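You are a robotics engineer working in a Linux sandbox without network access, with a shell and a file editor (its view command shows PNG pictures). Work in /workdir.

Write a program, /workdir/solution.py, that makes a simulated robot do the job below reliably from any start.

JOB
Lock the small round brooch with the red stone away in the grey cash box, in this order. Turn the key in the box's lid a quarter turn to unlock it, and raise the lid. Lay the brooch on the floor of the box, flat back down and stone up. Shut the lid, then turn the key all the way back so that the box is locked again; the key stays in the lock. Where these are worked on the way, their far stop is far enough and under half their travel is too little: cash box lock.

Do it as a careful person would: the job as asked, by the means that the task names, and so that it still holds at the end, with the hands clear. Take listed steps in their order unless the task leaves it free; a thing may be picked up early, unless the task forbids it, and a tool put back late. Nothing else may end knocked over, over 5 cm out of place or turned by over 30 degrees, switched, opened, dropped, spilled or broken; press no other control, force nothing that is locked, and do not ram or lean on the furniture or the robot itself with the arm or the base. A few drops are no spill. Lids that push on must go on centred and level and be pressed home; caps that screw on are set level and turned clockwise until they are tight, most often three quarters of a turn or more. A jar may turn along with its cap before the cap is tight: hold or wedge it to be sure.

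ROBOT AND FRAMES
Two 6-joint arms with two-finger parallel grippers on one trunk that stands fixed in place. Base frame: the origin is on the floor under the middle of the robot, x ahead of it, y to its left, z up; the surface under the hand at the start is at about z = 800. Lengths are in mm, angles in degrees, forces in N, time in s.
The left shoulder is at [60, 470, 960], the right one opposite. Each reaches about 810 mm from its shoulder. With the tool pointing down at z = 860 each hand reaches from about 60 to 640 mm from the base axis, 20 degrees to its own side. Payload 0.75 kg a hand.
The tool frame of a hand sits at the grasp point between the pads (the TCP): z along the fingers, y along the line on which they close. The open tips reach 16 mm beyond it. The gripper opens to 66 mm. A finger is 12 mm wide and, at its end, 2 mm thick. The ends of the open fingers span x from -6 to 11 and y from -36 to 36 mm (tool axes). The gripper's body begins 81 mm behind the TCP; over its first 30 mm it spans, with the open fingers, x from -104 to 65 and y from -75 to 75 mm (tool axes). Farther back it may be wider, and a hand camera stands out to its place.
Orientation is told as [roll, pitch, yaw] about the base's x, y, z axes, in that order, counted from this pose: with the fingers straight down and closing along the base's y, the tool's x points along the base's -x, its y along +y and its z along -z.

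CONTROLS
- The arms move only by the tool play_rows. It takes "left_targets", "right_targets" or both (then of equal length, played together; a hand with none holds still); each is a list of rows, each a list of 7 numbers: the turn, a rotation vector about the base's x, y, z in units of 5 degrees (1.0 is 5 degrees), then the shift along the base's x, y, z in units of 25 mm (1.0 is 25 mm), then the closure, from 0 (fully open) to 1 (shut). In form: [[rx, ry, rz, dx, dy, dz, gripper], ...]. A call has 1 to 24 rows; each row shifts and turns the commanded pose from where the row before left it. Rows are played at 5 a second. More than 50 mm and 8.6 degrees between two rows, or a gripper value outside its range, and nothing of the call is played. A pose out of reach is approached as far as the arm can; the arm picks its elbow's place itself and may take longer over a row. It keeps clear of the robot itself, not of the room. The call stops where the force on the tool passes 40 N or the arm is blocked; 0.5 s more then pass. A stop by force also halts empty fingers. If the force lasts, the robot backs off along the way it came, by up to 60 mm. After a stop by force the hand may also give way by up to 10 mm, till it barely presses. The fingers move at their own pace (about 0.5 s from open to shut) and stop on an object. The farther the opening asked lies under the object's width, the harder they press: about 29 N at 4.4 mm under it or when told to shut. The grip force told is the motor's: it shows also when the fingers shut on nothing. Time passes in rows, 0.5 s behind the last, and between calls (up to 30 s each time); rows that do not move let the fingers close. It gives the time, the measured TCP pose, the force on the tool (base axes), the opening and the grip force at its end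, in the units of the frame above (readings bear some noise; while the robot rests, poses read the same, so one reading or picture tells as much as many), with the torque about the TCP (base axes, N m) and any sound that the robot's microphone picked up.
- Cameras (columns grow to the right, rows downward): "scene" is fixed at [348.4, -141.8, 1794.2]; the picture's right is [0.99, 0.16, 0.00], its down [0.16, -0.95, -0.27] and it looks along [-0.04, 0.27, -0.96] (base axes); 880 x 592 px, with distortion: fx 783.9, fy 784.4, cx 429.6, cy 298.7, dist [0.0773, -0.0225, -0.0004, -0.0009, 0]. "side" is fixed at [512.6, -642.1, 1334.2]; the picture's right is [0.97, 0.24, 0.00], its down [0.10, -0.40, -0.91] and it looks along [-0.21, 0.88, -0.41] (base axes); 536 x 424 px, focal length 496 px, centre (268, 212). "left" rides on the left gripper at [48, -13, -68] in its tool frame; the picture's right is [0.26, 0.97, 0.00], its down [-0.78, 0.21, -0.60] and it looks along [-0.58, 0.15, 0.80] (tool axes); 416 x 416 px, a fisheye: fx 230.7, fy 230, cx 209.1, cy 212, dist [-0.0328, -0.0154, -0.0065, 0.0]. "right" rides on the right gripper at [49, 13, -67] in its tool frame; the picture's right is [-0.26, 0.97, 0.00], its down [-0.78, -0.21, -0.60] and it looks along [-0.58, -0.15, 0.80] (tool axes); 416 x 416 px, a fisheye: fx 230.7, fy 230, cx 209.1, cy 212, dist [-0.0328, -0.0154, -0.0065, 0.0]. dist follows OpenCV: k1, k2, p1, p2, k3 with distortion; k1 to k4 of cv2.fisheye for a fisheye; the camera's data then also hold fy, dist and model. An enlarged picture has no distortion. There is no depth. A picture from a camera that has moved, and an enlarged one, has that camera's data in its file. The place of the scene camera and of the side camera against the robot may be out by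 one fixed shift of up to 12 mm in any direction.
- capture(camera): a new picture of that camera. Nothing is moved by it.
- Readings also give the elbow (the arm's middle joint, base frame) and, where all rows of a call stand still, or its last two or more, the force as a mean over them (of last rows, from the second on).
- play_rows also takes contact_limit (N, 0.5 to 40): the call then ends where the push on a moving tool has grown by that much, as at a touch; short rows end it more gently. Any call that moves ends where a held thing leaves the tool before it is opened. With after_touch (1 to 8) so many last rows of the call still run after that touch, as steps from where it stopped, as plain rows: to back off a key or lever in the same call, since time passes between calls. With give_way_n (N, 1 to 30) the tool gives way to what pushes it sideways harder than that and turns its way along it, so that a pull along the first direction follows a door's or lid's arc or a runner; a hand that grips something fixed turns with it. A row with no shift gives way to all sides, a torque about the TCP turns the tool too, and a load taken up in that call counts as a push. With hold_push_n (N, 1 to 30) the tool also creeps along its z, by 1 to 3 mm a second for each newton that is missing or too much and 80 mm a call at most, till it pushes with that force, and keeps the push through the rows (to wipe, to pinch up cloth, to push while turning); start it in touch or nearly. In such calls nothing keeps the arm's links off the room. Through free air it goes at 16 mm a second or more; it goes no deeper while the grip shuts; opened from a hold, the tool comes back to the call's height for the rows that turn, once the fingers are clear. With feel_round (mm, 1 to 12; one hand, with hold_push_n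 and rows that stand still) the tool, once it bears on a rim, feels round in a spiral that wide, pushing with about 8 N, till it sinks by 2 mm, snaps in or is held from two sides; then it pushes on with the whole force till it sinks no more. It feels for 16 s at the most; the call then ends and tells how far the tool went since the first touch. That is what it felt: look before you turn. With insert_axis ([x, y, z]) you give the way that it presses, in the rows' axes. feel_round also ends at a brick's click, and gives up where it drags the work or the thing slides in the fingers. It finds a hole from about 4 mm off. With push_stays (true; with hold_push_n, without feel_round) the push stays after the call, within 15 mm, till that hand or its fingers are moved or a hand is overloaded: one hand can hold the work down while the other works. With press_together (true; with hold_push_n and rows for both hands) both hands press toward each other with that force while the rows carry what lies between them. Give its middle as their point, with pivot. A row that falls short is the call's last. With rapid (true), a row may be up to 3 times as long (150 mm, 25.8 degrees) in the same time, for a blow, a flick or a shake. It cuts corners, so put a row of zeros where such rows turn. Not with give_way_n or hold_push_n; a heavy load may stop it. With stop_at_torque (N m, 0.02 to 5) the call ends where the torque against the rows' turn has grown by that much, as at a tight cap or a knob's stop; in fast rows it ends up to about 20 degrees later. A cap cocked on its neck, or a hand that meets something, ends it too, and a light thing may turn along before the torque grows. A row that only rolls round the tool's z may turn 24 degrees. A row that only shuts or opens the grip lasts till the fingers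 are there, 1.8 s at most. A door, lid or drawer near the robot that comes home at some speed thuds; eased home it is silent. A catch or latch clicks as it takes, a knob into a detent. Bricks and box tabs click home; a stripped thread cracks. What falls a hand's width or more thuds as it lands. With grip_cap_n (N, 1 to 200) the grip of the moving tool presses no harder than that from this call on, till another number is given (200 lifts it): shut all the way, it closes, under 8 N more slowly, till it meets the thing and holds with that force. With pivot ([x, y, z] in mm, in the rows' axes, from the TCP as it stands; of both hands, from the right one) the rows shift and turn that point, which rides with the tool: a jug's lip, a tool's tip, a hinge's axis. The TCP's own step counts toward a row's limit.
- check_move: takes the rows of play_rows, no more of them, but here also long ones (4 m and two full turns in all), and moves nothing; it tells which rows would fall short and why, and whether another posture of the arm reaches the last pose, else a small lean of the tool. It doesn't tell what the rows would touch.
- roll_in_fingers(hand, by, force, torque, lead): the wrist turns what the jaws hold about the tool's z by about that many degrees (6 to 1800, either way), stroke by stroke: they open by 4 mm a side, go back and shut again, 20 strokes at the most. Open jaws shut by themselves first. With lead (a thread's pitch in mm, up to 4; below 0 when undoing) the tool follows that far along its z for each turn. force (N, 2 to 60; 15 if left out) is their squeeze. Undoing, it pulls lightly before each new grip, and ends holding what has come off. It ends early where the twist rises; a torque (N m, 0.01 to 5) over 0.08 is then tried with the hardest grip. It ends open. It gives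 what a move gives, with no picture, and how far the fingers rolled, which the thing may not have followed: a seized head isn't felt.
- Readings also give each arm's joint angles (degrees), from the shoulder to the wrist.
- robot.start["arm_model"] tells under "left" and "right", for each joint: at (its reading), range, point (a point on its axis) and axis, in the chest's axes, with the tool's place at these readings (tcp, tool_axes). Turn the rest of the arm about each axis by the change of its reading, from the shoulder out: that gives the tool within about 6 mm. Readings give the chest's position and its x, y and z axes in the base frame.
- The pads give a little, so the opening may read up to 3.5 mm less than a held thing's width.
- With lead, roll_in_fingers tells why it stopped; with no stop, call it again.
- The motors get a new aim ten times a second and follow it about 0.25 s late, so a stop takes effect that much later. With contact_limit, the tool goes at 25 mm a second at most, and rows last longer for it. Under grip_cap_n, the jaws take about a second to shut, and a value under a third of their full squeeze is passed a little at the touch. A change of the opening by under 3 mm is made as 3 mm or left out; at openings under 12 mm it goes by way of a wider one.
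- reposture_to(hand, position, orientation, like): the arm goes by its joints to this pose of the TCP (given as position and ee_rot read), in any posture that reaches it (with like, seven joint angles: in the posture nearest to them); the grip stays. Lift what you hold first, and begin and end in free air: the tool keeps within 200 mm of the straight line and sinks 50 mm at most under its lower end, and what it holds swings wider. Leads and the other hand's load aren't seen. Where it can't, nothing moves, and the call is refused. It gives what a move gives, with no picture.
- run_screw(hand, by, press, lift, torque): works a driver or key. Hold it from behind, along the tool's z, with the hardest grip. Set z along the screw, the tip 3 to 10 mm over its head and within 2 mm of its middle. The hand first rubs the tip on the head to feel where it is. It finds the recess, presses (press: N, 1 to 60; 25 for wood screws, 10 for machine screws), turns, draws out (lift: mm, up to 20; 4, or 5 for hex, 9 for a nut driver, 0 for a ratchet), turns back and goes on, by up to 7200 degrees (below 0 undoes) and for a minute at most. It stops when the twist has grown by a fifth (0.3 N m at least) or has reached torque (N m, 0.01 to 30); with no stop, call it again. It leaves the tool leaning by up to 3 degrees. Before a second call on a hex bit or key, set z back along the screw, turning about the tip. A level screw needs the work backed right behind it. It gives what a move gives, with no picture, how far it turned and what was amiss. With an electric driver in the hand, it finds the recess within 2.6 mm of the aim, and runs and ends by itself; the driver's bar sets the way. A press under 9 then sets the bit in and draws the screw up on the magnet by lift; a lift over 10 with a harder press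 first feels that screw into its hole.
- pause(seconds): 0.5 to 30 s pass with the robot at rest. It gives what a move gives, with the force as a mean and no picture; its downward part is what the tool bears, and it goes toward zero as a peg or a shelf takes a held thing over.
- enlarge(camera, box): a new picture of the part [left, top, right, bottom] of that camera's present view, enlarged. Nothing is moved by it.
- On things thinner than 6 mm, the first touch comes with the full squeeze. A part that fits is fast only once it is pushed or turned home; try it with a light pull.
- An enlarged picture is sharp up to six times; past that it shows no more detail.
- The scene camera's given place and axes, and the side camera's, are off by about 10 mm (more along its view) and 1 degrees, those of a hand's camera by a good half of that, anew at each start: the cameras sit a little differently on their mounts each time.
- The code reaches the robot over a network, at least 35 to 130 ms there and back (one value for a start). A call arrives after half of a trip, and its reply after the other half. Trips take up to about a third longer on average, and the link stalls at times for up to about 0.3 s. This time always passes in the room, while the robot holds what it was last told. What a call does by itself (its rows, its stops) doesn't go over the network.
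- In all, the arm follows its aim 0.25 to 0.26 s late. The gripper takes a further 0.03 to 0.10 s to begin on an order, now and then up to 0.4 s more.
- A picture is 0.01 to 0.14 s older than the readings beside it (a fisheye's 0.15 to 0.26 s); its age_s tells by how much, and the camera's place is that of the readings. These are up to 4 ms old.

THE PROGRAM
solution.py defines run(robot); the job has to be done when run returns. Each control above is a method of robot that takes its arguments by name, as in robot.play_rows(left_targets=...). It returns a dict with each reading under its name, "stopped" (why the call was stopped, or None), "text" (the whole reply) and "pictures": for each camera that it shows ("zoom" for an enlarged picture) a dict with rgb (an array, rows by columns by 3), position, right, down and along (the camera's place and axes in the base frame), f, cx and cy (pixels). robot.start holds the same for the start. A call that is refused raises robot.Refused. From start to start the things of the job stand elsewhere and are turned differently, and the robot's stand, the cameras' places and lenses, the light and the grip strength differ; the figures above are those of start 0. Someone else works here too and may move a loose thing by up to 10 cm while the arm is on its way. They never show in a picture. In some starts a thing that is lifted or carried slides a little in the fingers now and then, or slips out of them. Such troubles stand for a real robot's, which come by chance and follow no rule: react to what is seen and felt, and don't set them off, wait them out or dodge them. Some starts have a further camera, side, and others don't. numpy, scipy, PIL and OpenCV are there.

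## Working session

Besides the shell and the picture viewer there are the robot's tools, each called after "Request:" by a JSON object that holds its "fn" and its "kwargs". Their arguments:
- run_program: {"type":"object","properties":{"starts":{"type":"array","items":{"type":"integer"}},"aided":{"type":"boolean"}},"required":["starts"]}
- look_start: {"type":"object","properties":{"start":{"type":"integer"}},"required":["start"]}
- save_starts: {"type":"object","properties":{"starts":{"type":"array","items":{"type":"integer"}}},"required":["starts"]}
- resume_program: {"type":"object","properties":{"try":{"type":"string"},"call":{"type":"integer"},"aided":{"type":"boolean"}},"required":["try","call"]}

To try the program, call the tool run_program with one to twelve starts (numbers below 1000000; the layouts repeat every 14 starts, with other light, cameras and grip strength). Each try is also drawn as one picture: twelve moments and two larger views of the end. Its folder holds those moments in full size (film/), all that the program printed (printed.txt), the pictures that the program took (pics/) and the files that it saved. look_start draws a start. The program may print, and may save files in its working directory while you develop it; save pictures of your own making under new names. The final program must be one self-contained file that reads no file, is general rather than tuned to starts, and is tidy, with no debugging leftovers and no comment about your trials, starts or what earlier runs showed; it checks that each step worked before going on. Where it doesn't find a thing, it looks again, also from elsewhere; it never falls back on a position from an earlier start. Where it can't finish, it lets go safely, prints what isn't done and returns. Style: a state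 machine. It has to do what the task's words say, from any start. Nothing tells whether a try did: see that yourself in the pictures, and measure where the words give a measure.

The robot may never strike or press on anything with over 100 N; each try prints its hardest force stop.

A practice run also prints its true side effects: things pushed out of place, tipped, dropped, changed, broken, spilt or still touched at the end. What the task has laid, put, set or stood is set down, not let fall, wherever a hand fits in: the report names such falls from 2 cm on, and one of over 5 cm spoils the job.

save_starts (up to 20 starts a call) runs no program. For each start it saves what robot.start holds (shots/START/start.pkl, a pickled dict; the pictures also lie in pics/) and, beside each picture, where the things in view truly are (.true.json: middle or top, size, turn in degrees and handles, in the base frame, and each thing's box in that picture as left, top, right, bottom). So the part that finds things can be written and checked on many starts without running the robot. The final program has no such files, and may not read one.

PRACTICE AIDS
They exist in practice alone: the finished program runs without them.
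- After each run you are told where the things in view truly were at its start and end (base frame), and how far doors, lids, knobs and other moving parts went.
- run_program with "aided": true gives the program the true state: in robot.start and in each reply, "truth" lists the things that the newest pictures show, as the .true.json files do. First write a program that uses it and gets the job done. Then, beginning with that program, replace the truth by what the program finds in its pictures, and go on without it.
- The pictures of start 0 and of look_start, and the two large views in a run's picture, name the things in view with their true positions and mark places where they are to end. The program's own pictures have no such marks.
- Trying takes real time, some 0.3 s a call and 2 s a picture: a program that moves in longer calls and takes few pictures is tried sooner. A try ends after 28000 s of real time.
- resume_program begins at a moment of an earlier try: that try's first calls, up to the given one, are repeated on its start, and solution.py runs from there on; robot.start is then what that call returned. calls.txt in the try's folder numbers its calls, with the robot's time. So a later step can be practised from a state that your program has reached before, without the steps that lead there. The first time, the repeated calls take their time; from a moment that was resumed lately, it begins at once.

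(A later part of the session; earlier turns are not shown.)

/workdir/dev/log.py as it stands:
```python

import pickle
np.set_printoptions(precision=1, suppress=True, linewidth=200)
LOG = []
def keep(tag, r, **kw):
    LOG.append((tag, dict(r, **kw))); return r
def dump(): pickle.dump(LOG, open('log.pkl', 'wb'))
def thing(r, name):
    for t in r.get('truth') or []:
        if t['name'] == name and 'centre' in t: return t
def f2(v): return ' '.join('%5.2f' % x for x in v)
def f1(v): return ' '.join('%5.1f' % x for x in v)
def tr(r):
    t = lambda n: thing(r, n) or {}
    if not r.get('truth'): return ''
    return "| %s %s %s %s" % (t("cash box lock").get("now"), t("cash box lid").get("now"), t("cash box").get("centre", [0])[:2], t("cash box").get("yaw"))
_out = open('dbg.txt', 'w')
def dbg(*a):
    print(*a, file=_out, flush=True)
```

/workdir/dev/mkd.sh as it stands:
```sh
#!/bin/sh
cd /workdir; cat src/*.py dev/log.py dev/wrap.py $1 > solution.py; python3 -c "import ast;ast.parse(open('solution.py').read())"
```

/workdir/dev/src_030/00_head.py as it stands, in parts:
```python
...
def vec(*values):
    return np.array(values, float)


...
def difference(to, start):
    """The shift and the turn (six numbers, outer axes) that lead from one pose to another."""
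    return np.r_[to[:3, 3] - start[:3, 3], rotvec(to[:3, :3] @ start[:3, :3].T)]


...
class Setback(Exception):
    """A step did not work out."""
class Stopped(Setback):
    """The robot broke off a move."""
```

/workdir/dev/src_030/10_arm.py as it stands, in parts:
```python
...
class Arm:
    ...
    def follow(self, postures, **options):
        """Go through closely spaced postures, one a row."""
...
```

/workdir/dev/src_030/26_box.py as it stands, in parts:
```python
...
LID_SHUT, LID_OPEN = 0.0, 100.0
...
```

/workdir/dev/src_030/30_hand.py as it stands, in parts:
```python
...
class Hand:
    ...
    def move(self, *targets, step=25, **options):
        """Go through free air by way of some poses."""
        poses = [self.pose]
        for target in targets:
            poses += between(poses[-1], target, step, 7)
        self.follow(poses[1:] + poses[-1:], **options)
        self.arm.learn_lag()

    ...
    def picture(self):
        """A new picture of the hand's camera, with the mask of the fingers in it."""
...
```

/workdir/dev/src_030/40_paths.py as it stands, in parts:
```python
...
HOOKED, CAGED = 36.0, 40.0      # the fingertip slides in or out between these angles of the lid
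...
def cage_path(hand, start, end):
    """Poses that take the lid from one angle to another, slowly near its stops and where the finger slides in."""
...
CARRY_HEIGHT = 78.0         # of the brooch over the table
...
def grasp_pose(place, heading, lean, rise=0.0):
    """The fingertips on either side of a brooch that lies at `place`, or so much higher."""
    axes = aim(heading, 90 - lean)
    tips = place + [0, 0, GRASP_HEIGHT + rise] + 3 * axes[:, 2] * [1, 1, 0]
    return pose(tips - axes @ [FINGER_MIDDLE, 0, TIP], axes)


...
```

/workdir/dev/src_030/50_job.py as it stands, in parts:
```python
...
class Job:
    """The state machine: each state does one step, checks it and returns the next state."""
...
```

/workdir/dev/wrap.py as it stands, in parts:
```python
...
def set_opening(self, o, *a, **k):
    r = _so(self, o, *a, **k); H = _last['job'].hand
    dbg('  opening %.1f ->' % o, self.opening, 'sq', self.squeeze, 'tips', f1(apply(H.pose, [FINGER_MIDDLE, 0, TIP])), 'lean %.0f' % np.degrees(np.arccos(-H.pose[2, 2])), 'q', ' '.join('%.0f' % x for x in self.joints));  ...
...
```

Request:
{"fn": "run_program", "kwargs": {"starts": [56,57,58,59,60,61,62,63,64,65,66,67]}}

```text
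start 56: the program ran to its end; ended at 168 s after 102 calls; force stops 0; side effects: none; picture: runs/031_start56/film.png
truly, at the start (base frame, mm): cash box lock middle [445.0, 53.0, 877.0], turned to -0.0 degrees (shut 0.0, open 90.0); cash box lid middle [498.0, 53.0, 878.0], turned to -0.0 degrees (shut 0.0, open 100.0); brooch middle [339.0, 138.0, 806.0], turned 132.0 degrees; cash box key middle [445.0, 53.0, 901.0], turned 90.0 degrees; moisture meter switch middle [400.0, 326.0, 833.0], slid to 0.0 (shut 0.0, open 22.0); moisture meter middle [419.0, 285.0, 812.0], turned -70.0 degrees; stuffed envelope middle [400.0, -217.0, 812.0], turned -90.0 degrees; stuffed envelope middle [400.0, -217.0, 804.0], turned -90.0 degrees; cash box middle [500.0, 53.0, 830.0], turned -90.0 degrees
truly, at the end (base frame, mm): cash box lock middle [445.0, 53.0, 877.0], turned to -0.0 degrees (shut 0.0, open 90.0); cash box lid middle [498.0, 53.0, 878.0], turned to -0.0 degrees (shut 0.0, open 100.0); brooch middle [500.0, 76.0, 810.0], turned 86.0 degrees; moisture meter switch middle [400.0, 326.0, 833.0], slid to 0.0 (shut 0.0, open 22.0); moisture meter middle [419.0, 285.0, 812.0], turned -70.0 degrees; stuffed envelope middle [400.0, -217.0, 812.0], turned -90.0 degrees; stuffed envelope middle [400.0, -217.0, 804.0], turned -90.0 degrees; stored box middle [680.0, 433.0, 950.0], turned 90.0 degrees; cash box key middle [445.0, 53.0, 901.0], turned 90.0 degrees; stored box middle [680.0, 433.0, 850.0], turned -90.0 degrees
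truly, parts that move: cash box lock turns from 0 (shut) to 90 (open) degrees: -0 at the start, -0 to 90 on the way, -0 at the end; cash box lid turns from 0 (shut) to 100 (open) degrees: -0 at the start, -0 to 100 on the way, -0 at the end; moisture meter switch slides from 0 (shut) to 22 (open) mm: 0 at the start, 0 to 0 on the way, 0 at the end
The brooch is locked away in the cash box.

start 57: the program ran to its end; ended at 178 s after 105 calls; force stops 0; side effects: none; picture: runs/031_start57/film.png
truly, at the start (base frame, mm): cash box lock middle [495.0, -124.0, 877.0], turned to -0.0 degrees (shut 0.0, open 90.0); cash box lid middle [548.0, -124.0, 878.0], turned to -0.0 degrees (shut 0.0, open 100.0); brooch middle [413.0, -96.0, 806.0], turned 53.0 degrees; cash box key middle [495.0, -124.0, 901.0], turned 90.0 degrees; stuffed envelope middle [450.0, -394.0, 812.0], turned -90.0 degrees; stuffed envelope middle [450.0, -394.0, 804.0], turned -90.0 degrees; cash box middle [550.0, -124.0, 830.0], turned -90.0 degrees; stored box middle [730.0, 256.0, 950.0], turned 90.0 degrees; moisture meter switch middle [450.0, 149.0, 833.0], slid to 0.0 (shut 0.0, open 22.0)
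truly, at the end (base frame, mm): cash box lock middle [495.0, -124.0, 877.0], turned to -0.0 degrees (shut 0.0, open 90.0); cash box lid middle [548.0, -124.0, 878.0], turned to -0.0 degrees (shut 0.0, open 100.0); brooch middle [550.0, -147.0, 810.0], turned 94.0 degrees; stuffed envelope middle [450.0, -394.0, 812.0], turned -90.0 degrees; stuffed envelope middle [450.0, -394.0, 804.0], turned -90.0 degrees; cash box key middle [495.0, -124.0, 901.0], turned 90.0 degrees; moisture meter switch middle [450.0, 149.0, 833.0], slid to 0.0 (shut 0.0, open 22.0); moisture meter middle [469.0, 108.0, 812.0], turned -70.0 degrees; cash box middle [550.0, -124.0, 830.0], turned -90.0 degrees; stored box middle [730.0, 256.0, 950.0], turned 90.0 degrees
truly, parts that move: cash box lock turns from 0 (shut) to 90 (open) degrees: -0 at the start, -0 to 90 on the way, -0 at the end; cash box lid turns from 0 (shut) to 100 (open) degrees: -0 at the start, -0 to 100 on the way, -0 at the end; moisture meter switch slides from 0 (shut) to 22 (open) mm: 0 at the start, 0 to 0 on the way, 0 at the end
The brooch is locked away in the cash box.

start 58: the program ran to its end; ended at 182 s after 119 calls; force stops 0; side effects: none; picture: runs/031_start58/film.png
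truly, at the start (base frame, mm): cash box lock middle [495.0, 72.0, 877.0], turned to -0.0 degrees (shut 0.0, open 90.0); cash box lid middle [548.0, 72.0, 878.0], turned to -0.0 degrees (shut 0.0, open 100.0); brooch middle [388.0, 10.0, 806.0], turned -134.0 degrees; cash box key middle [495.0, 72.0, 901.0], turned 90.0 degrees; stuffed envelope middle [450.0, -198.0, 812.0], turned -90.0 degrees; stuffed envelope middle [450.0, -198.0, 804.0], turned -90.0 degrees; moisture meter switch middle [450.0, 345.0, 833.0], slid to 0.0 (shut 0.0, open 22.0); moisture meter middle [469.0, 304.0, 812.0], turned -70.0 degrees; cash box middle [550.0, 72.0, 830.0], turned -90.0 degrees
truly, at the end (base frame, mm): cash box lock middle [495.0, 72.0, 877.0], turned to -0.0 degrees (shut 0.0, open 90.0); cash box lid middle [548.0, 72.0, 878.0], turned to -0.0 degrees (shut 0.0, open 100.0); brooch middle [550.0, 95.0, 810.0], turned -177.0 degrees; moisture meter switch middle [450.0, 345.0, 833.0], slid to 0.0 (shut 0.0, open 22.0); moisture meter middle [469.0, 304.0, 812.0], turned -70.0 degrees; stuffed envelope middle [450.0, -198.0, 812.0], turned -90.0 degrees; stuffed envelope middle [450.0, -198.0, 804.0], turned -90.0 degrees; cash box key middle [495.0, 72.0, 901.0], turned 90.0 degrees; stored box middle [730.0, 452.0, 950.0], turned 90.0 degrees; stored box middle [730.0, 452.0, 850.0], turned -90.0 degrees
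truly, parts that move: cash box lock turns from 0 (shut) to 90 (open) degrees: -0 at the start, -0 to 90 on the way, -0 at the end; cash box lid turns from 0 (shut) to 100 (open) degrees: -0 at the start, -0 to 100 on the way, -0 at the end; moisture meter switch slides from 0 (shut) to 22 (open) mm: 0 at the start, 0 to 0 on the way, 0 at the end
The brooch is locked away in the cash box.

start 59: the program ran to its end; ended at 193 s after 122 calls; force stops 0; side effects: none; picture: runs/031_start59/film.png
truly, at the start (base frame, mm): cash box lock middle [445.0, -38.0, 877.0], turned to -0.0 degrees (shut 0.0, open 90.0); cash box lid middle [498.0, -38.0, 878.0], turned to -0.0 degrees (shut 0.0, open 100.0); brooch middle [300.0, -54.0, 806.0], turned 72.0 degrees; cash box key middle [445.0, -38.0, 901.0], turned 90.0 degrees; moisture meter switch middle [400.0, 235.0, 833.0], slid to 0.0 (shut 0.0, open 22.0); moisture meter middle [419.0, 194.0, 812.0], turned -70.0 degrees; cash box middle [500.0, -38.0, 830.0], turned -90.0 degrees; stuffed envelope middle [400.0, -308.0, 812.0], turned -90.0 degrees; stuffed envelope middle [400.0, -308.0, 804.0], turned -90.0 degrees
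truly, at the end (base frame, mm): cash box lock middle [445.0, -38.0, 877.0], turned to -0.0 degrees (shut 0.0, open 90.0); cash box lid middle [499.0, -38.0, 878.0], turned to -0.0 degrees (shut 0.0, open 100.0); brooch middle [505.0, -56.0, 810.0], turned 112.0 degrees; stuffed envelope middle [400.0, -308.0, 812.0], turned -90.0 degrees; stuffed envelope middle [400.0, -308.0, 804.0], turned -90.0 degrees; moisture meter switch middle [400.0, 235.0, 833.0], slid to 0.0 (shut 0.0, open 22.0); moisture meter middle [419.0, 194.0, 812.0], turned -70.0 degrees; stored box middle [680.0, 342.0, 950.0], turned 90.0 degrees; stored box middle [680.0, 342.0, 850.0], turned -90.0 degrees; cash box key middle [445.0, -38.0, 901.0], turned 90.0 degrees; duster middle [697.0, -398.0, 801.0], its own corners [[792.0, -485.0, 801.0], [785.0, -308.0, 801.0], [608.0, -313.0, 801.0], [615.0, -490.0, 801.0]], 100% lying open
truly, parts that move: cash box lock turns from 0 (shut) to 90 (open) degrees: -0 at the start, -0 to 90 on the way, -0 at the end; cash box lid turns from 0 (shut) to 100 (open) degrees: -0 at the start, -0 to 100 on the way, -0 at the end; moisture meter switch slides from 0 (shut) to 22 (open) mm: 0 at the start, 0 to 0 on the way, 0 at the end
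The brooch is locked away in the cash box.

start 60: the program ran to its end; ended at 171 s after 106 calls; force stops 0; side effects: none; picture: runs/031_start60/film.png
truly, at the start (base frame, mm): cash box lock middle [445.0, -140.0, 877.0], turned to 0.0 degrees (shut 0.0, open 90.0); cash box lid middle [498.0, -140.0, 878.0], turned to -0.0 degrees (shut 0.0, open 100.0); brooch middle [337.0, -248.0, 806.0], turned -143.0 degrees; cash box key middle [445.0, -140.0, 901.0], turned 90.0 degrees; stuffed envelope middle [400.0, -410.0, 812.0], turned -90.0 degrees; cash box middle [500.0, -140.0, 830.0], turned -90.0 degrees; stuffed envelope middle [400.0, -410.0, 804.0], turned -90.0 degrees
truly, at the end (base frame, mm): cash box lock middle [445.0, -140.0, 877.0], turned to -0.0 degrees (shut 0.0, open 90.0); cash box lid middle [498.0, -140.0, 878.0], turned to -0.0 degrees (shut 0.0, open 100.0); brooch middle [499.0, -161.0, 810.0], turned -100.0 degrees; stuffed envelope middle [400.0, -410.0, 812.0], turned -90.0 degrees; stuffed envelope middle [400.0, -410.0, 804.0], turned -90.0 degrees; cash box key middle [445.0, -140.0, 901.0], turned 90.0 degrees; moisture meter switch middle [400.0, 133.0, 833.0], slid to 0.0 (shut 0.0, open 22.0); stored box middle [680.0, 240.0, 950.0], turned 90.0 degrees; cash box middle [500.0, -140.0, 830.0], turned -90.0 degrees; moisture meter middle [419.0, 92.0, 812.0], turned -70.0 degrees; stored box middle [680.0, 240.0, 850.0], turned -90.0 degrees; duster middle [697.0, -448.0, 801.0], its own corners [[792.0, -535.0, 801.0], [785.0, -358.0, 801.0], [608.0, -363.0, 801.0], [614.0, -540.0, 801.0]], 100% lying open
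truly, parts that move: cash box lock turns from 0 (shut) to 90 (open) degrees: 0 at the start, 0 to 90 on the way, -0 at the end; cash box lid turns from 0 (shut) to 100 (open) degrees: -0 at the start, -0 to 100 on the way, -0 at the end; moisture meter switch slides from 0 (shut) to 22 (open) mm: 0 at the start, 0 to 0 on the way, 0 at the end
The brooch is locked away in the cash box.

start 61: the program ran to its end; ended at 174 s after 108 calls; force stops 0; side effects: none; picture: runs/031_start61/film.png
truly, at the start (base frame, mm): cash box lock middle [445.0, -67.0, 877.0], turned to -0.0 degrees (shut 0.0, open 90.0); cash box lid middle [498.0, -67.0, 878.0], turned to -0.0 degrees (shut 0.0, open 100.0); brooch middle [330.0, -143.0, 806.0], turned 155.0 degrees; cash box key middle [445.0, -67.0, 901.0], turned 90.0 degrees; moisture meter switch middle [400.0, 206.0, 833.0], slid to 0.0 (shut 0.0, open 22.0); moisture meter middle [419.0, 165.0, 812.0], turned -70.0 degrees; cash box middle [500.0, -67.0, 830.0], turned -90.0 degrees; stuffed envelope middle [400.0, -337.0, 812.0], turned -90.0 degrees; stuffed envelope middle [400.0, -337.0, 804.0], turned -90.0 degrees
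truly, at the end (base frame, mm): cash box lock middle [445.0, -67.0, 877.0], turned to -0.0 degrees (shut 0.0, open 90.0); cash box lid middle [498.0, -67.0, 878.0], turned to -0.0 degrees (shut 0.0, open 100.0); brooch middle [502.0, -89.0, 810.0], turned -160.0 degrees; stuffed envelope middle [400.0, -337.0, 812.0], turned -90.0 degrees; stuffed envelope middle [400.0, -337.0, 804.0], turned -90.0 degrees; moisture meter switch middle [400.0, 206.0, 833.0], slid to 0.0 (shut 0.0, open 22.0); moisture meter middle [419.0, 165.0, 812.0], turned -70.0 degrees; stored box middle [680.0, 313.0, 950.0], turned 90.0 degrees; cash box key middle [445.0, -67.0, 901.0], turned 90.0 degrees; stored box middle [680.0, 313.0, 850.0], turned -90.0 degrees; cash box middle [500.0, -67.0, 830.0], turned -90.0 degrees
truly, parts that move: cash box lock turns from 0 (shut) to 90 (open) degrees: -0 at the start, -0 to 90 on the way, -0 at the end; cash box lid turns from 0 (shut) to 100 (open) degrees: -0 at the start, -0 to 100 on the way, -0 at the end; moisture meter switch slides from 0 (shut) to 22 (open) mm: 0 at the start, 0 to 0 on the way, 0 at the end
The brooch is locked away in the cash box.

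start 62: the program ran to its end; ended at 159 s after 101 calls; force stops 0; side effects: none; picture: runs/031_start62/film.png
truly, at the start (base frame, mm): cash box lock middle [445.0, 105.0, 877.0], turned to -0.0 degrees (shut 0.0, open 90.0); cash box lid middle [498.0, 105.0, 878.0], turned to -0.0 degrees (shut 0.0, open 100.0); brooch middle [362.0, 140.0, 806.0], turned -38.0 degrees; cash box key middle [445.0, 105.0, 901.0], turned 90.0 degrees; moisture meter switch middle [400.0, 378.0, 833.0], slid to 0.0 (shut 0.0, open 22.0); moisture meter middle [419.0, 337.0, 812.0], turned -70.0 degrees; cash box middle [500.0, 105.0, 830.0], turned -90.0 degrees
truly, at the end (base frame, mm): cash box lock middle [445.0, 106.0, 877.0], turned to -0.0 degrees (shut 0.0, open 90.0); cash box lid middle [498.0, 105.0, 878.0], turned to -0.0 degrees (shut 0.0, open 100.0); brooch middle [500.0, 128.0, 810.0], turned -81.0 degrees; moisture meter switch middle [400.0, 378.0, 833.0], slid to 0.0 (shut 0.0, open 22.0); moisture meter middle [419.0, 337.0, 812.0], turned -70.0 degrees; cash box key middle [445.0, 106.0, 901.0], turned 90.0 degrees; stuffed envelope middle [400.0, -165.0, 812.0], turned -90.0 degrees; stuffed envelope middle [400.0, -165.0, 804.0], turned -90.0 degrees; stored box middle [680.0, 485.0, 950.0], turned 90.0 degrees; stored box middle [680.0, 485.0, 850.0], turned -90.0 degrees; cash box middle [500.0, 105.0, 830.0], turned -90.0 degrees
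truly, parts that move: cash box lock turns from 0 (shut) to 90 (open) degrees: -0 at the start, -0 to 90 on the way, -0 at the end; cash box lid turns from 0 (shut) to 100 (open) degrees: -0 at the start, -0 to 100 on the way, -0 at the end; moisture meter switch slides from 0 (shut) to 22 (open) mm: 0 at the start, 0 to 0 on the way, 0 at the end
The brooch is locked away in the cash box.

start 63: the program ran to its end; ended at 184 s after 119 calls; force stops 0; side effects: none; picture: runs/031_start63/film.png
truly, at the start (base frame, mm): cash box lock middle [445.0, -150.0, 877.0], turned to -0.0 degrees (shut 0.0, open 90.0); cash box lid middle [498.0, -150.0, 878.0], turned to -0.0 degrees (shut 0.0, open 100.0); brooch middle [329.0, -102.0, 806.0], turned 168.0 degrees; cash box key middle [445.0, -150.0, 901.0], turned 90.0 degrees; moisture meter switch middle [400.0, 123.0, 833.0], slid to 0.0 (shut 0.0, open 22.0); moisture meter middle [419.0, 82.0, 812.0], turned -70.0 degrees; stuffed envelope middle [400.0, -420.0, 812.0], turned -90.0 degrees; cash box middle [500.0, -150.0, 830.0], turned -90.0 degrees; stuffed envelope middle [400.0, -420.0, 804.0], turned -90.0 degrees
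truly, at the end (base frame, mm): cash box lock middle [446.0, -151.0, 877.0], turned to -0.0 degrees (shut 0.0, open 90.0); cash box lid middle [499.0, -150.0, 878.0], turned to -0.0 degrees (shut 0.0, open 100.0); brooch middle [501.0, -172.0, 810.0], turned -124.0 degrees; stuffed envelope middle [400.0, -420.0, 812.0], turned -90.0 degrees; stuffed envelope middle [400.0, -420.0, 804.0], turned -90.0 degrees; cash box key middle [446.0, -151.0, 901.0], turned 90.0 degrees; moisture meter switch middle [400.0, 123.0, 833.0], slid to 0.0 (shut 0.0, open 22.0); cash box middle [501.0, -150.0, 830.0], turned -90.0 degrees; stored box middle [680.0, 230.0, 950.0], turned 90.0 degrees; moisture meter middle [419.0, 82.0, 812.0], turned -70.0 degrees; stored box middle [680.0, 230.0, 850.0], turned -90.0 degrees; duster middle [697.0, -448.0, 801.0], its own corners [[792.0, -535.0, 801.0], [785.0, -358.0, 801.0], [608.0, -363.0, 801.0], [614.0, -540.0, 801.0]], 100% lying open
truly, parts that move: cash box lock turns from 0 (shut) to 90 (open) degrees: -0 at the start, -0 to 90 on the way, -0 at the end; cash box lid turns from 0 (shut) to 100 (open) degrees: -0 at the start, -0 to 100 on the way, -0 at the end; moisture meter switch slides from 0 (shut) to 22 (open) mm: 0 at the start, 0 to 0 on the way, 0 at the end
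The brooch is locked away in the cash box.

start 64: the program ran to its end; ended at 165 s after 105 calls; force stops 0; side effects: none; picture: runs/031_start64/film.png
truly, at the start (base frame, mm): cash box lock middle [445.0, -152.0, 877.0], turned to 0.0 degrees (shut 0.0, open 90.0); cash box lid middle [498.0, -152.0, 878.0], turned to -0.0 degrees (shut 0.0, open 100.0); brooch middle [347.0, -123.0, 806.0], turned 29.0 degrees; cash box key middle [445.0, -152.0, 901.0], turned 90.0 degrees; stuffed envelope middle [400.0, -422.0, 812.0], turned -90.0 degrees; stuffed envelope middle [400.0, -422.0, 804.0], turned -90.0 degrees; cash box middle [500.0, -152.0, 830.0], turned -90.0 degrees
truly, at the end (base frame, mm): cash box lock middle [446.0, -153.0, 877.0], turned to -0.0 degrees (shut 0.0, open 90.0); cash box lid middle [499.0, -152.0, 878.0], turned to -0.0 degrees (shut 0.0, open 100.0); brooch middle [503.0, -175.0, 810.0], turned 72.0 degrees; stuffed envelope middle [400.0, -422.0, 812.0], turned -90.0 degrees; stuffed envelope middle [400.0, -422.0, 804.0], turned -90.0 degrees; cash box key middle [446.0, -153.0, 901.0], turned 90.0 degrees; moisture meter switch middle [400.0, 121.0, 833.0], slid to 0.0 (shut 0.0, open 22.0); cash box middle [501.0, -152.0, 830.0], turned -90.0 degrees; stored box middle [680.0, 228.0, 950.0], turned 90.0 degrees; moisture meter middle [419.0, 80.0, 812.0], turned -70.0 degrees; duster middle [697.0, -398.0, 801.0], its own corners [[792.0, -485.0, 801.0], [785.0, -308.0, 801.0], [608.0, -313.0, 801.0], [614.0, -490.0, 801.0]], 100% lying open; stored box middle [680.0, 228.0, 850.0], turned -90.0 degrees
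truly, parts that move: cash box lock turns from 0 (shut) to 90 (open) degrees: 0 at the start, 0 to 90 on the way, -0 at the end; cash box lid turns from 0 (shut) to 100 (open) degrees: -0 at the start, -0 to 100 on the way, -0 at the end; moisture meter switch slides from 0 (shut) to 22 (open) mm: 0 at the start, 0 to 0 on the way, 0 at the end
The brooch is locked away in the cash box.

start 65: the program ran to its end; ended at 179 s after 109 calls; force stops 0; side effects: none; picture: runs/031_start65/film.png
truly, at the start (base frame, mm): cash box lock middle [445.0, -115.0, 877.0], turned to 0.0 degrees (shut 0.0, open 90.0); cash box lid middle [498.0, -115.0, 878.0], turned to -0.0 degrees (shut 0.0, open 100.0); brooch middle [359.0, -101.0, 806.0], turned 93.0 degrees; cash box key middle [445.0, -115.0, 901.0], turned 90.0 degrees; stuffed envelope middle [400.0, -385.0, 812.0], turned -90.0 degrees; stuffed envelope middle [400.0, -385.0, 804.0], turned -90.0 degrees; cash box middle [500.0, -115.0, 830.0], turned -90.0 degrees
truly, at the end (base frame, mm): cash box lock middle [445.0, -115.0, 877.0], turned to -0.0 degrees (shut 0.0, open 90.0); cash box lid middle [498.0, -115.0, 878.0], turned to -0.0 degrees (shut 0.0, open 100.0); brooch middle [499.0, -138.0, 810.0], turned 136.0 degrees; stuffed envelope middle [400.0, -385.0, 812.0], turned -90.0 degrees; stuffed envelope middle [400.0, -385.0, 804.0], turned -90.0 degrees; cash box key middle [445.0, -115.0, 901.0], turned 90.0 degrees; moisture meter switch middle [400.0, 158.0, 833.0], slid to 0.0 (shut 0.0, open 22.0); stored box middle [680.0, 265.0, 950.0], turned 90.0 degrees; moisture meter middle [419.0, 117.0, 812.0], turned -70.0 degrees; cash box middle [500.0, -115.0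, 830.0], turned -90.0 degrees; stored box middle [680.0, 265.0, 850.0], turned -90.0 degrees; duster middle [697.0, -398.0, 801.0], its own corners [[792.0, -485.0, 801.0], [785.0, -308.0, 801.0], [608.0, -313.0, 801.0], [614.0, -490.0, 801.0]], 100% lying open
truly, parts that move: cash box lock turns from 0 (shut) to 90 (open) degrees: 0 at the start, 0 to 90 on the way, -0 at the end; cash box lid turns from 0 (shut) to 100 (open) degrees: -0 at the start, -0 to 100 on the way, -0 at the end; moisture meter switch slides from 0 (shut) to 22 (open) mm: 0 at the start, 0 to 0 on the way, 0 at the end
The brooch is locked away in the cash box.

start 66: the program ran to its end; ended at 196 s after 122 calls; force stops 0; side effects: none; picture: runs/031_start66/film.png
truly, at the start (base frame, mm): cash box lock middle [491.0, 20.0, 877.0], turned to 0.0 degrees (shut 0.0, open 90.0); cash box lid middle [544.0, 20.0, 878.0], turned to -0.0 degrees (shut 0.0, open 100.0); brooch middle [331.0, -62.0, 806.0], turned 84.0 degrees; cash box key middle [491.0, 20.0, 901.0], turned 90.0 degrees; stuffed envelope middle [446.0, -250.0, 812.0], turned -90.0 degrees; stuffed envelope middle [446.0, -250.0, 804.0], turned -90.0 degrees; moisture meter switch middle [446.0, 293.0, 833.0], slid to 0.0 (shut 0.0, open 22.0); moisture meter middle [465.0, 252.0, 812.0], turned -70.0 degrees; cash box middle [546.0, 20.0, 830.0], turned -90.0 degrees
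truly, at the end (base frame, mm): cash box lock middle [491.0, 21.0, 877.0], turned to -0.0 degrees (shut 0.0, open 90.0); cash box lid middle [544.0, 20.0, 878.0], turned to -0.0 degrees (shut 0.0, open 100.0); brooch middle [546.0, 43.0, 810.0], turned 51.0 degrees; moisture meter switch middle [446.0, 293.0, 833.0], slid to 0.0 (shut 0.0, open 22.0); moisture meter middle [465.0, 252.0, 812.0], turned -70.0 degrees; stuffed envelope middle [446.0, -250.0, 812.0], turned -90.0 degrees; stuffed envelope middle [446.0, -250.0, 804.0], turned -90.0 degrees; stored box middle [726.0, 400.0, 950.0], turned 90.0 degrees; cash box key middle [491.0, 21.0, 901.0], turned 90.0 degrees; stored box middle [726.0, 400.0, 850.0], turned -90.0 degrees; duster middle [697.0, -398.0, 801.0], its own corners [[792.0, -485.0, 801.0], [785.0, -308.0, 801.0], [608.0, -313.0, 801.0], [614.0, -490.0, 801.0]], 100% lying open
truly, parts that move: cash box lock turns from 0 (shut) to 90 (open) degrees: 0 at the start, 0 to 90 on the way, -0 at the end; cash box lid turns from 0 (shut) to 100 (open) degrees: -0 at the start, -0 to 100 on the way, -0 at the end; moisture meter switch slides from 0 (shut) to 22 (open) mm: 0 at the start, 0 to 0 on the way, 0 at the end
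The brooch is locked away in the cash box.

start 67: the program ran to its end; ended at 178 s after 115 calls; force stops 0; side effects: none; picture: runs/031_start67/film.png
truly, at the start (base frame, mm): cash box lock middle [477.0, -30.0, 877.0], turned to 0.0 degrees (shut 0.0, open 90.0); cash box lid middle [530.0, -30.0, 878.0], turned to -0.0 degrees (shut 0.0, open 100.0); brooch middle [322.0, -35.0, 806.0], turned -95.0 degrees; cash box key middle [477.0, -30.0, 901.0], turned 90.0 degrees; stuffed envelope middle [432.0, -300.0, 812.0], turned -90.0 degrees; moisture meter switch middle [432.0, 243.0, 833.0], slid to 0.0 (shut 0.0, open 22.0); stuffed envelope middle [432.0, -300.0, 804.0], turned -90.0 degrees; moisture meter middle [451.0, 202.0, 812.0], turned -70.0 degrees; cash box middle [532.0, -30.0, 830.0], turned -90.0 degrees
truly, at the end (base frame, mm): cash box lock middle [478.0, -30.0, 877.0], turned to -0.0 degrees (shut 0.0, open 90.0); cash box lid middle [531.0, -30.0, 878.0], turned to -0.0 degrees (shut 0.0, open 100.0); brooch middle [533.0, -51.0, 810.0], turned -39.0 degrees; stuffed envelope middle [432.0, -300.0, 812.0], turned -90.0 degrees; stuffed envelope middle [432.0, -300.0, 804.0], turned -90.0 degrees; moisture meter switch middle [432.0, 243.0, 833.0], slid to 0.0 (shut 0.0, open 22.0); moisture meter middle [451.0, 202.0, 812.0], turned -70.0 degrees; stored box middle [712.0, 350.0, 950.0], turned 90.0 degrees; cash box key middle [478.0, -30.0, 901.0], turned 90.0 degrees; stored box middle [712.0, 350.0, 850.0], turned -90.0 degrees; duster middle [697.0, -448.0, 801.0], its own corners [[792.0, -535.0, 801.0], [785.0, -358.0, 801.0], [608.0, -363.0, 801.0], [614.0, -540.0, 801.0]], 100% lying open
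truly, parts that move: cash box lock turns from 0 (shut) to 90 (open) degrees: 0 at the start, 0 to 90 on the way, -0 at the end; cash box lid turns from 0 (shut) to 100 (open) degrees: -0 at the start, -0 to 100 on the way, -0 at the end; moisture meter switch slides from 0 (shut) to 22 (open) mm: 0 at the start, 0 to 0 on the way, 0 at the end
The brooch is locked away in the cash box.
```

View /workdir/runs/031_start59/film.png

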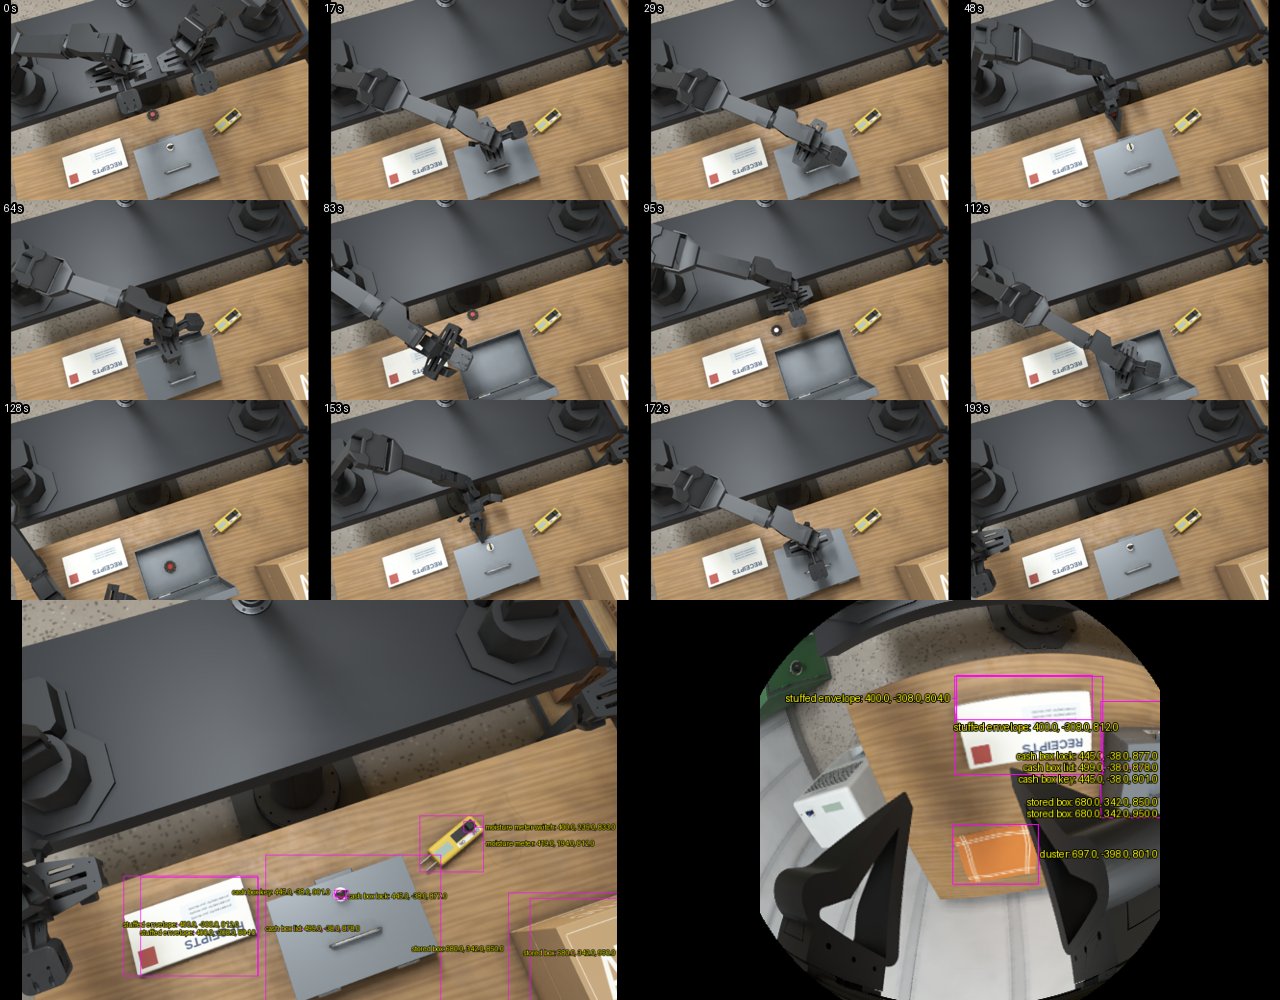

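```bash
cd /workdir; cp solution.py dev/solution_031.py; ls runs/031_start59 runs/031_start59/pics | head -80
```

```text
runs/031_start59:
calls.txt
film
film.png
pics
printed.txt
solution.py

runs/031_start59/pics:
000_left.json
000_left.png
000_right.json
000_right.png
000_scene.json
000_scene.png
000_side.json
000_side.png
003_scene.json
003_scene.png
005_right.json
005_right.png
008_right.json
008_right.png
010_right.json
010_right.png
039_right.json
039_right.png
042_right.json
042_right.png
044_right.json
044_right.png
050_right.json
050_right.png
053_right.json
053_right.png
060_right.json
060_right.png
066_right.json
066_right.png
070_right.json
070_right.png
072_right.json
072_right.png
077_right.json
077_right.png
085_right.json
085_right.png
098_right.json
098_right.png
101_right.json
101_right.png
107_right.json
107_right.png
109_right.json
109_right.png
115_right.json
115_right.png
118_right.json
118_right.png
121_right.json
121_right.png
145_right.json
145_right.png
```

```bash
cd /workdir; cat > dev/x4.py <<'EOF'
_S = {}
def once(name):
    if _S['case'] == name and not _S.get('done'):
        _S['done'] = True; dbg('  INJECT', name); return True
def run(robot):
    y = round(thing(robot.start, 'cash box lock')['centre'][1])
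    _S['case'] = CASES.get(y); dbg('case', y, _S['case'])
    try: Job(robot).run()
    finally: dump()
CASES = {53: 'drop_rim', -124: 'drop_near_wall', 72: 'riding_up', -38: 'holding_box', -140: 'fixed_cam', -67: 'hand_cams', 20: 'no_plan', -30: 'riding_down', 105: 'holding_table'}
_lay = Job.lay_brooch
def lay_brooch(self):
    hand = self.hand
    if once('holding_table'): raise Setback('injected')
    for name, x in (('drop_rim', -88), ('drop_near_wall', -56)):
        if once(name):
            hand.move(grasp_pose(vec(x, hand.sign * 40, 0), -hand.sign * 45, 20, CARRY_HEIGHT), step=18)
            hand.arm.set_opening(50, rows=3); hand.arm.set_opening(0, rows=5)
            hand.arm.command_known = False
            raise Stopped('injected drop')
    return _lay(self)
Job.lay_brooch = lay_brooch
_swing = Job.swing_lid
def swing_lid(self, start, end):
    _swing(self, start, end)
    if start == HOOKED and once('riding_up'):
        self.hand.follow(cage_path(self.hand, CAGED, 78)); self.hand.arm.command_known = False; raise Stopped('injected')
    if start == LID_OPEN and once('riding_down'): raise Setback('injected')
Job.swing_lid = swing_lid
_sight = Job.sight
def sight(self, *a, **k):
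    if _last['state'] == 'lay_brooch' and once('holding_box'): raise Setback('injected')
    return _sight(self, *a, **k)
Job.sight = sight
_fb2 = find_brooch
def find_brooch(picture, *a, **k):
    r = _fb2(picture, *a, **k)
    if _S['case'] == 'fixed_cam' and not _S.get('done'):
        if picture.fisheye: return None
        _S['done'] = True
    return r
_fbox = find_box
def find_box(picture, *a, **k):
    _S['n'] = _S.get('n', 0) + picture.fisheye
    if _S['case'] == 'hand_cams' and (not picture.fisheye or _S['n'] < 3): return None
    r = _fbox(picture, *a, **k); dbg('  find_box', None if r is None else f1(difference(r, np.eye(4)))); return r
_pg2 = plan_grasp
def plan_grasp(hand, *a, **k):
    return None if _S['case'] == 'no_plan' and hand.sign > 0 else _pg2(hand, *a, **k)
EOF
dev/mkd.sh dev/x4.py
```

```text
(no output)
```

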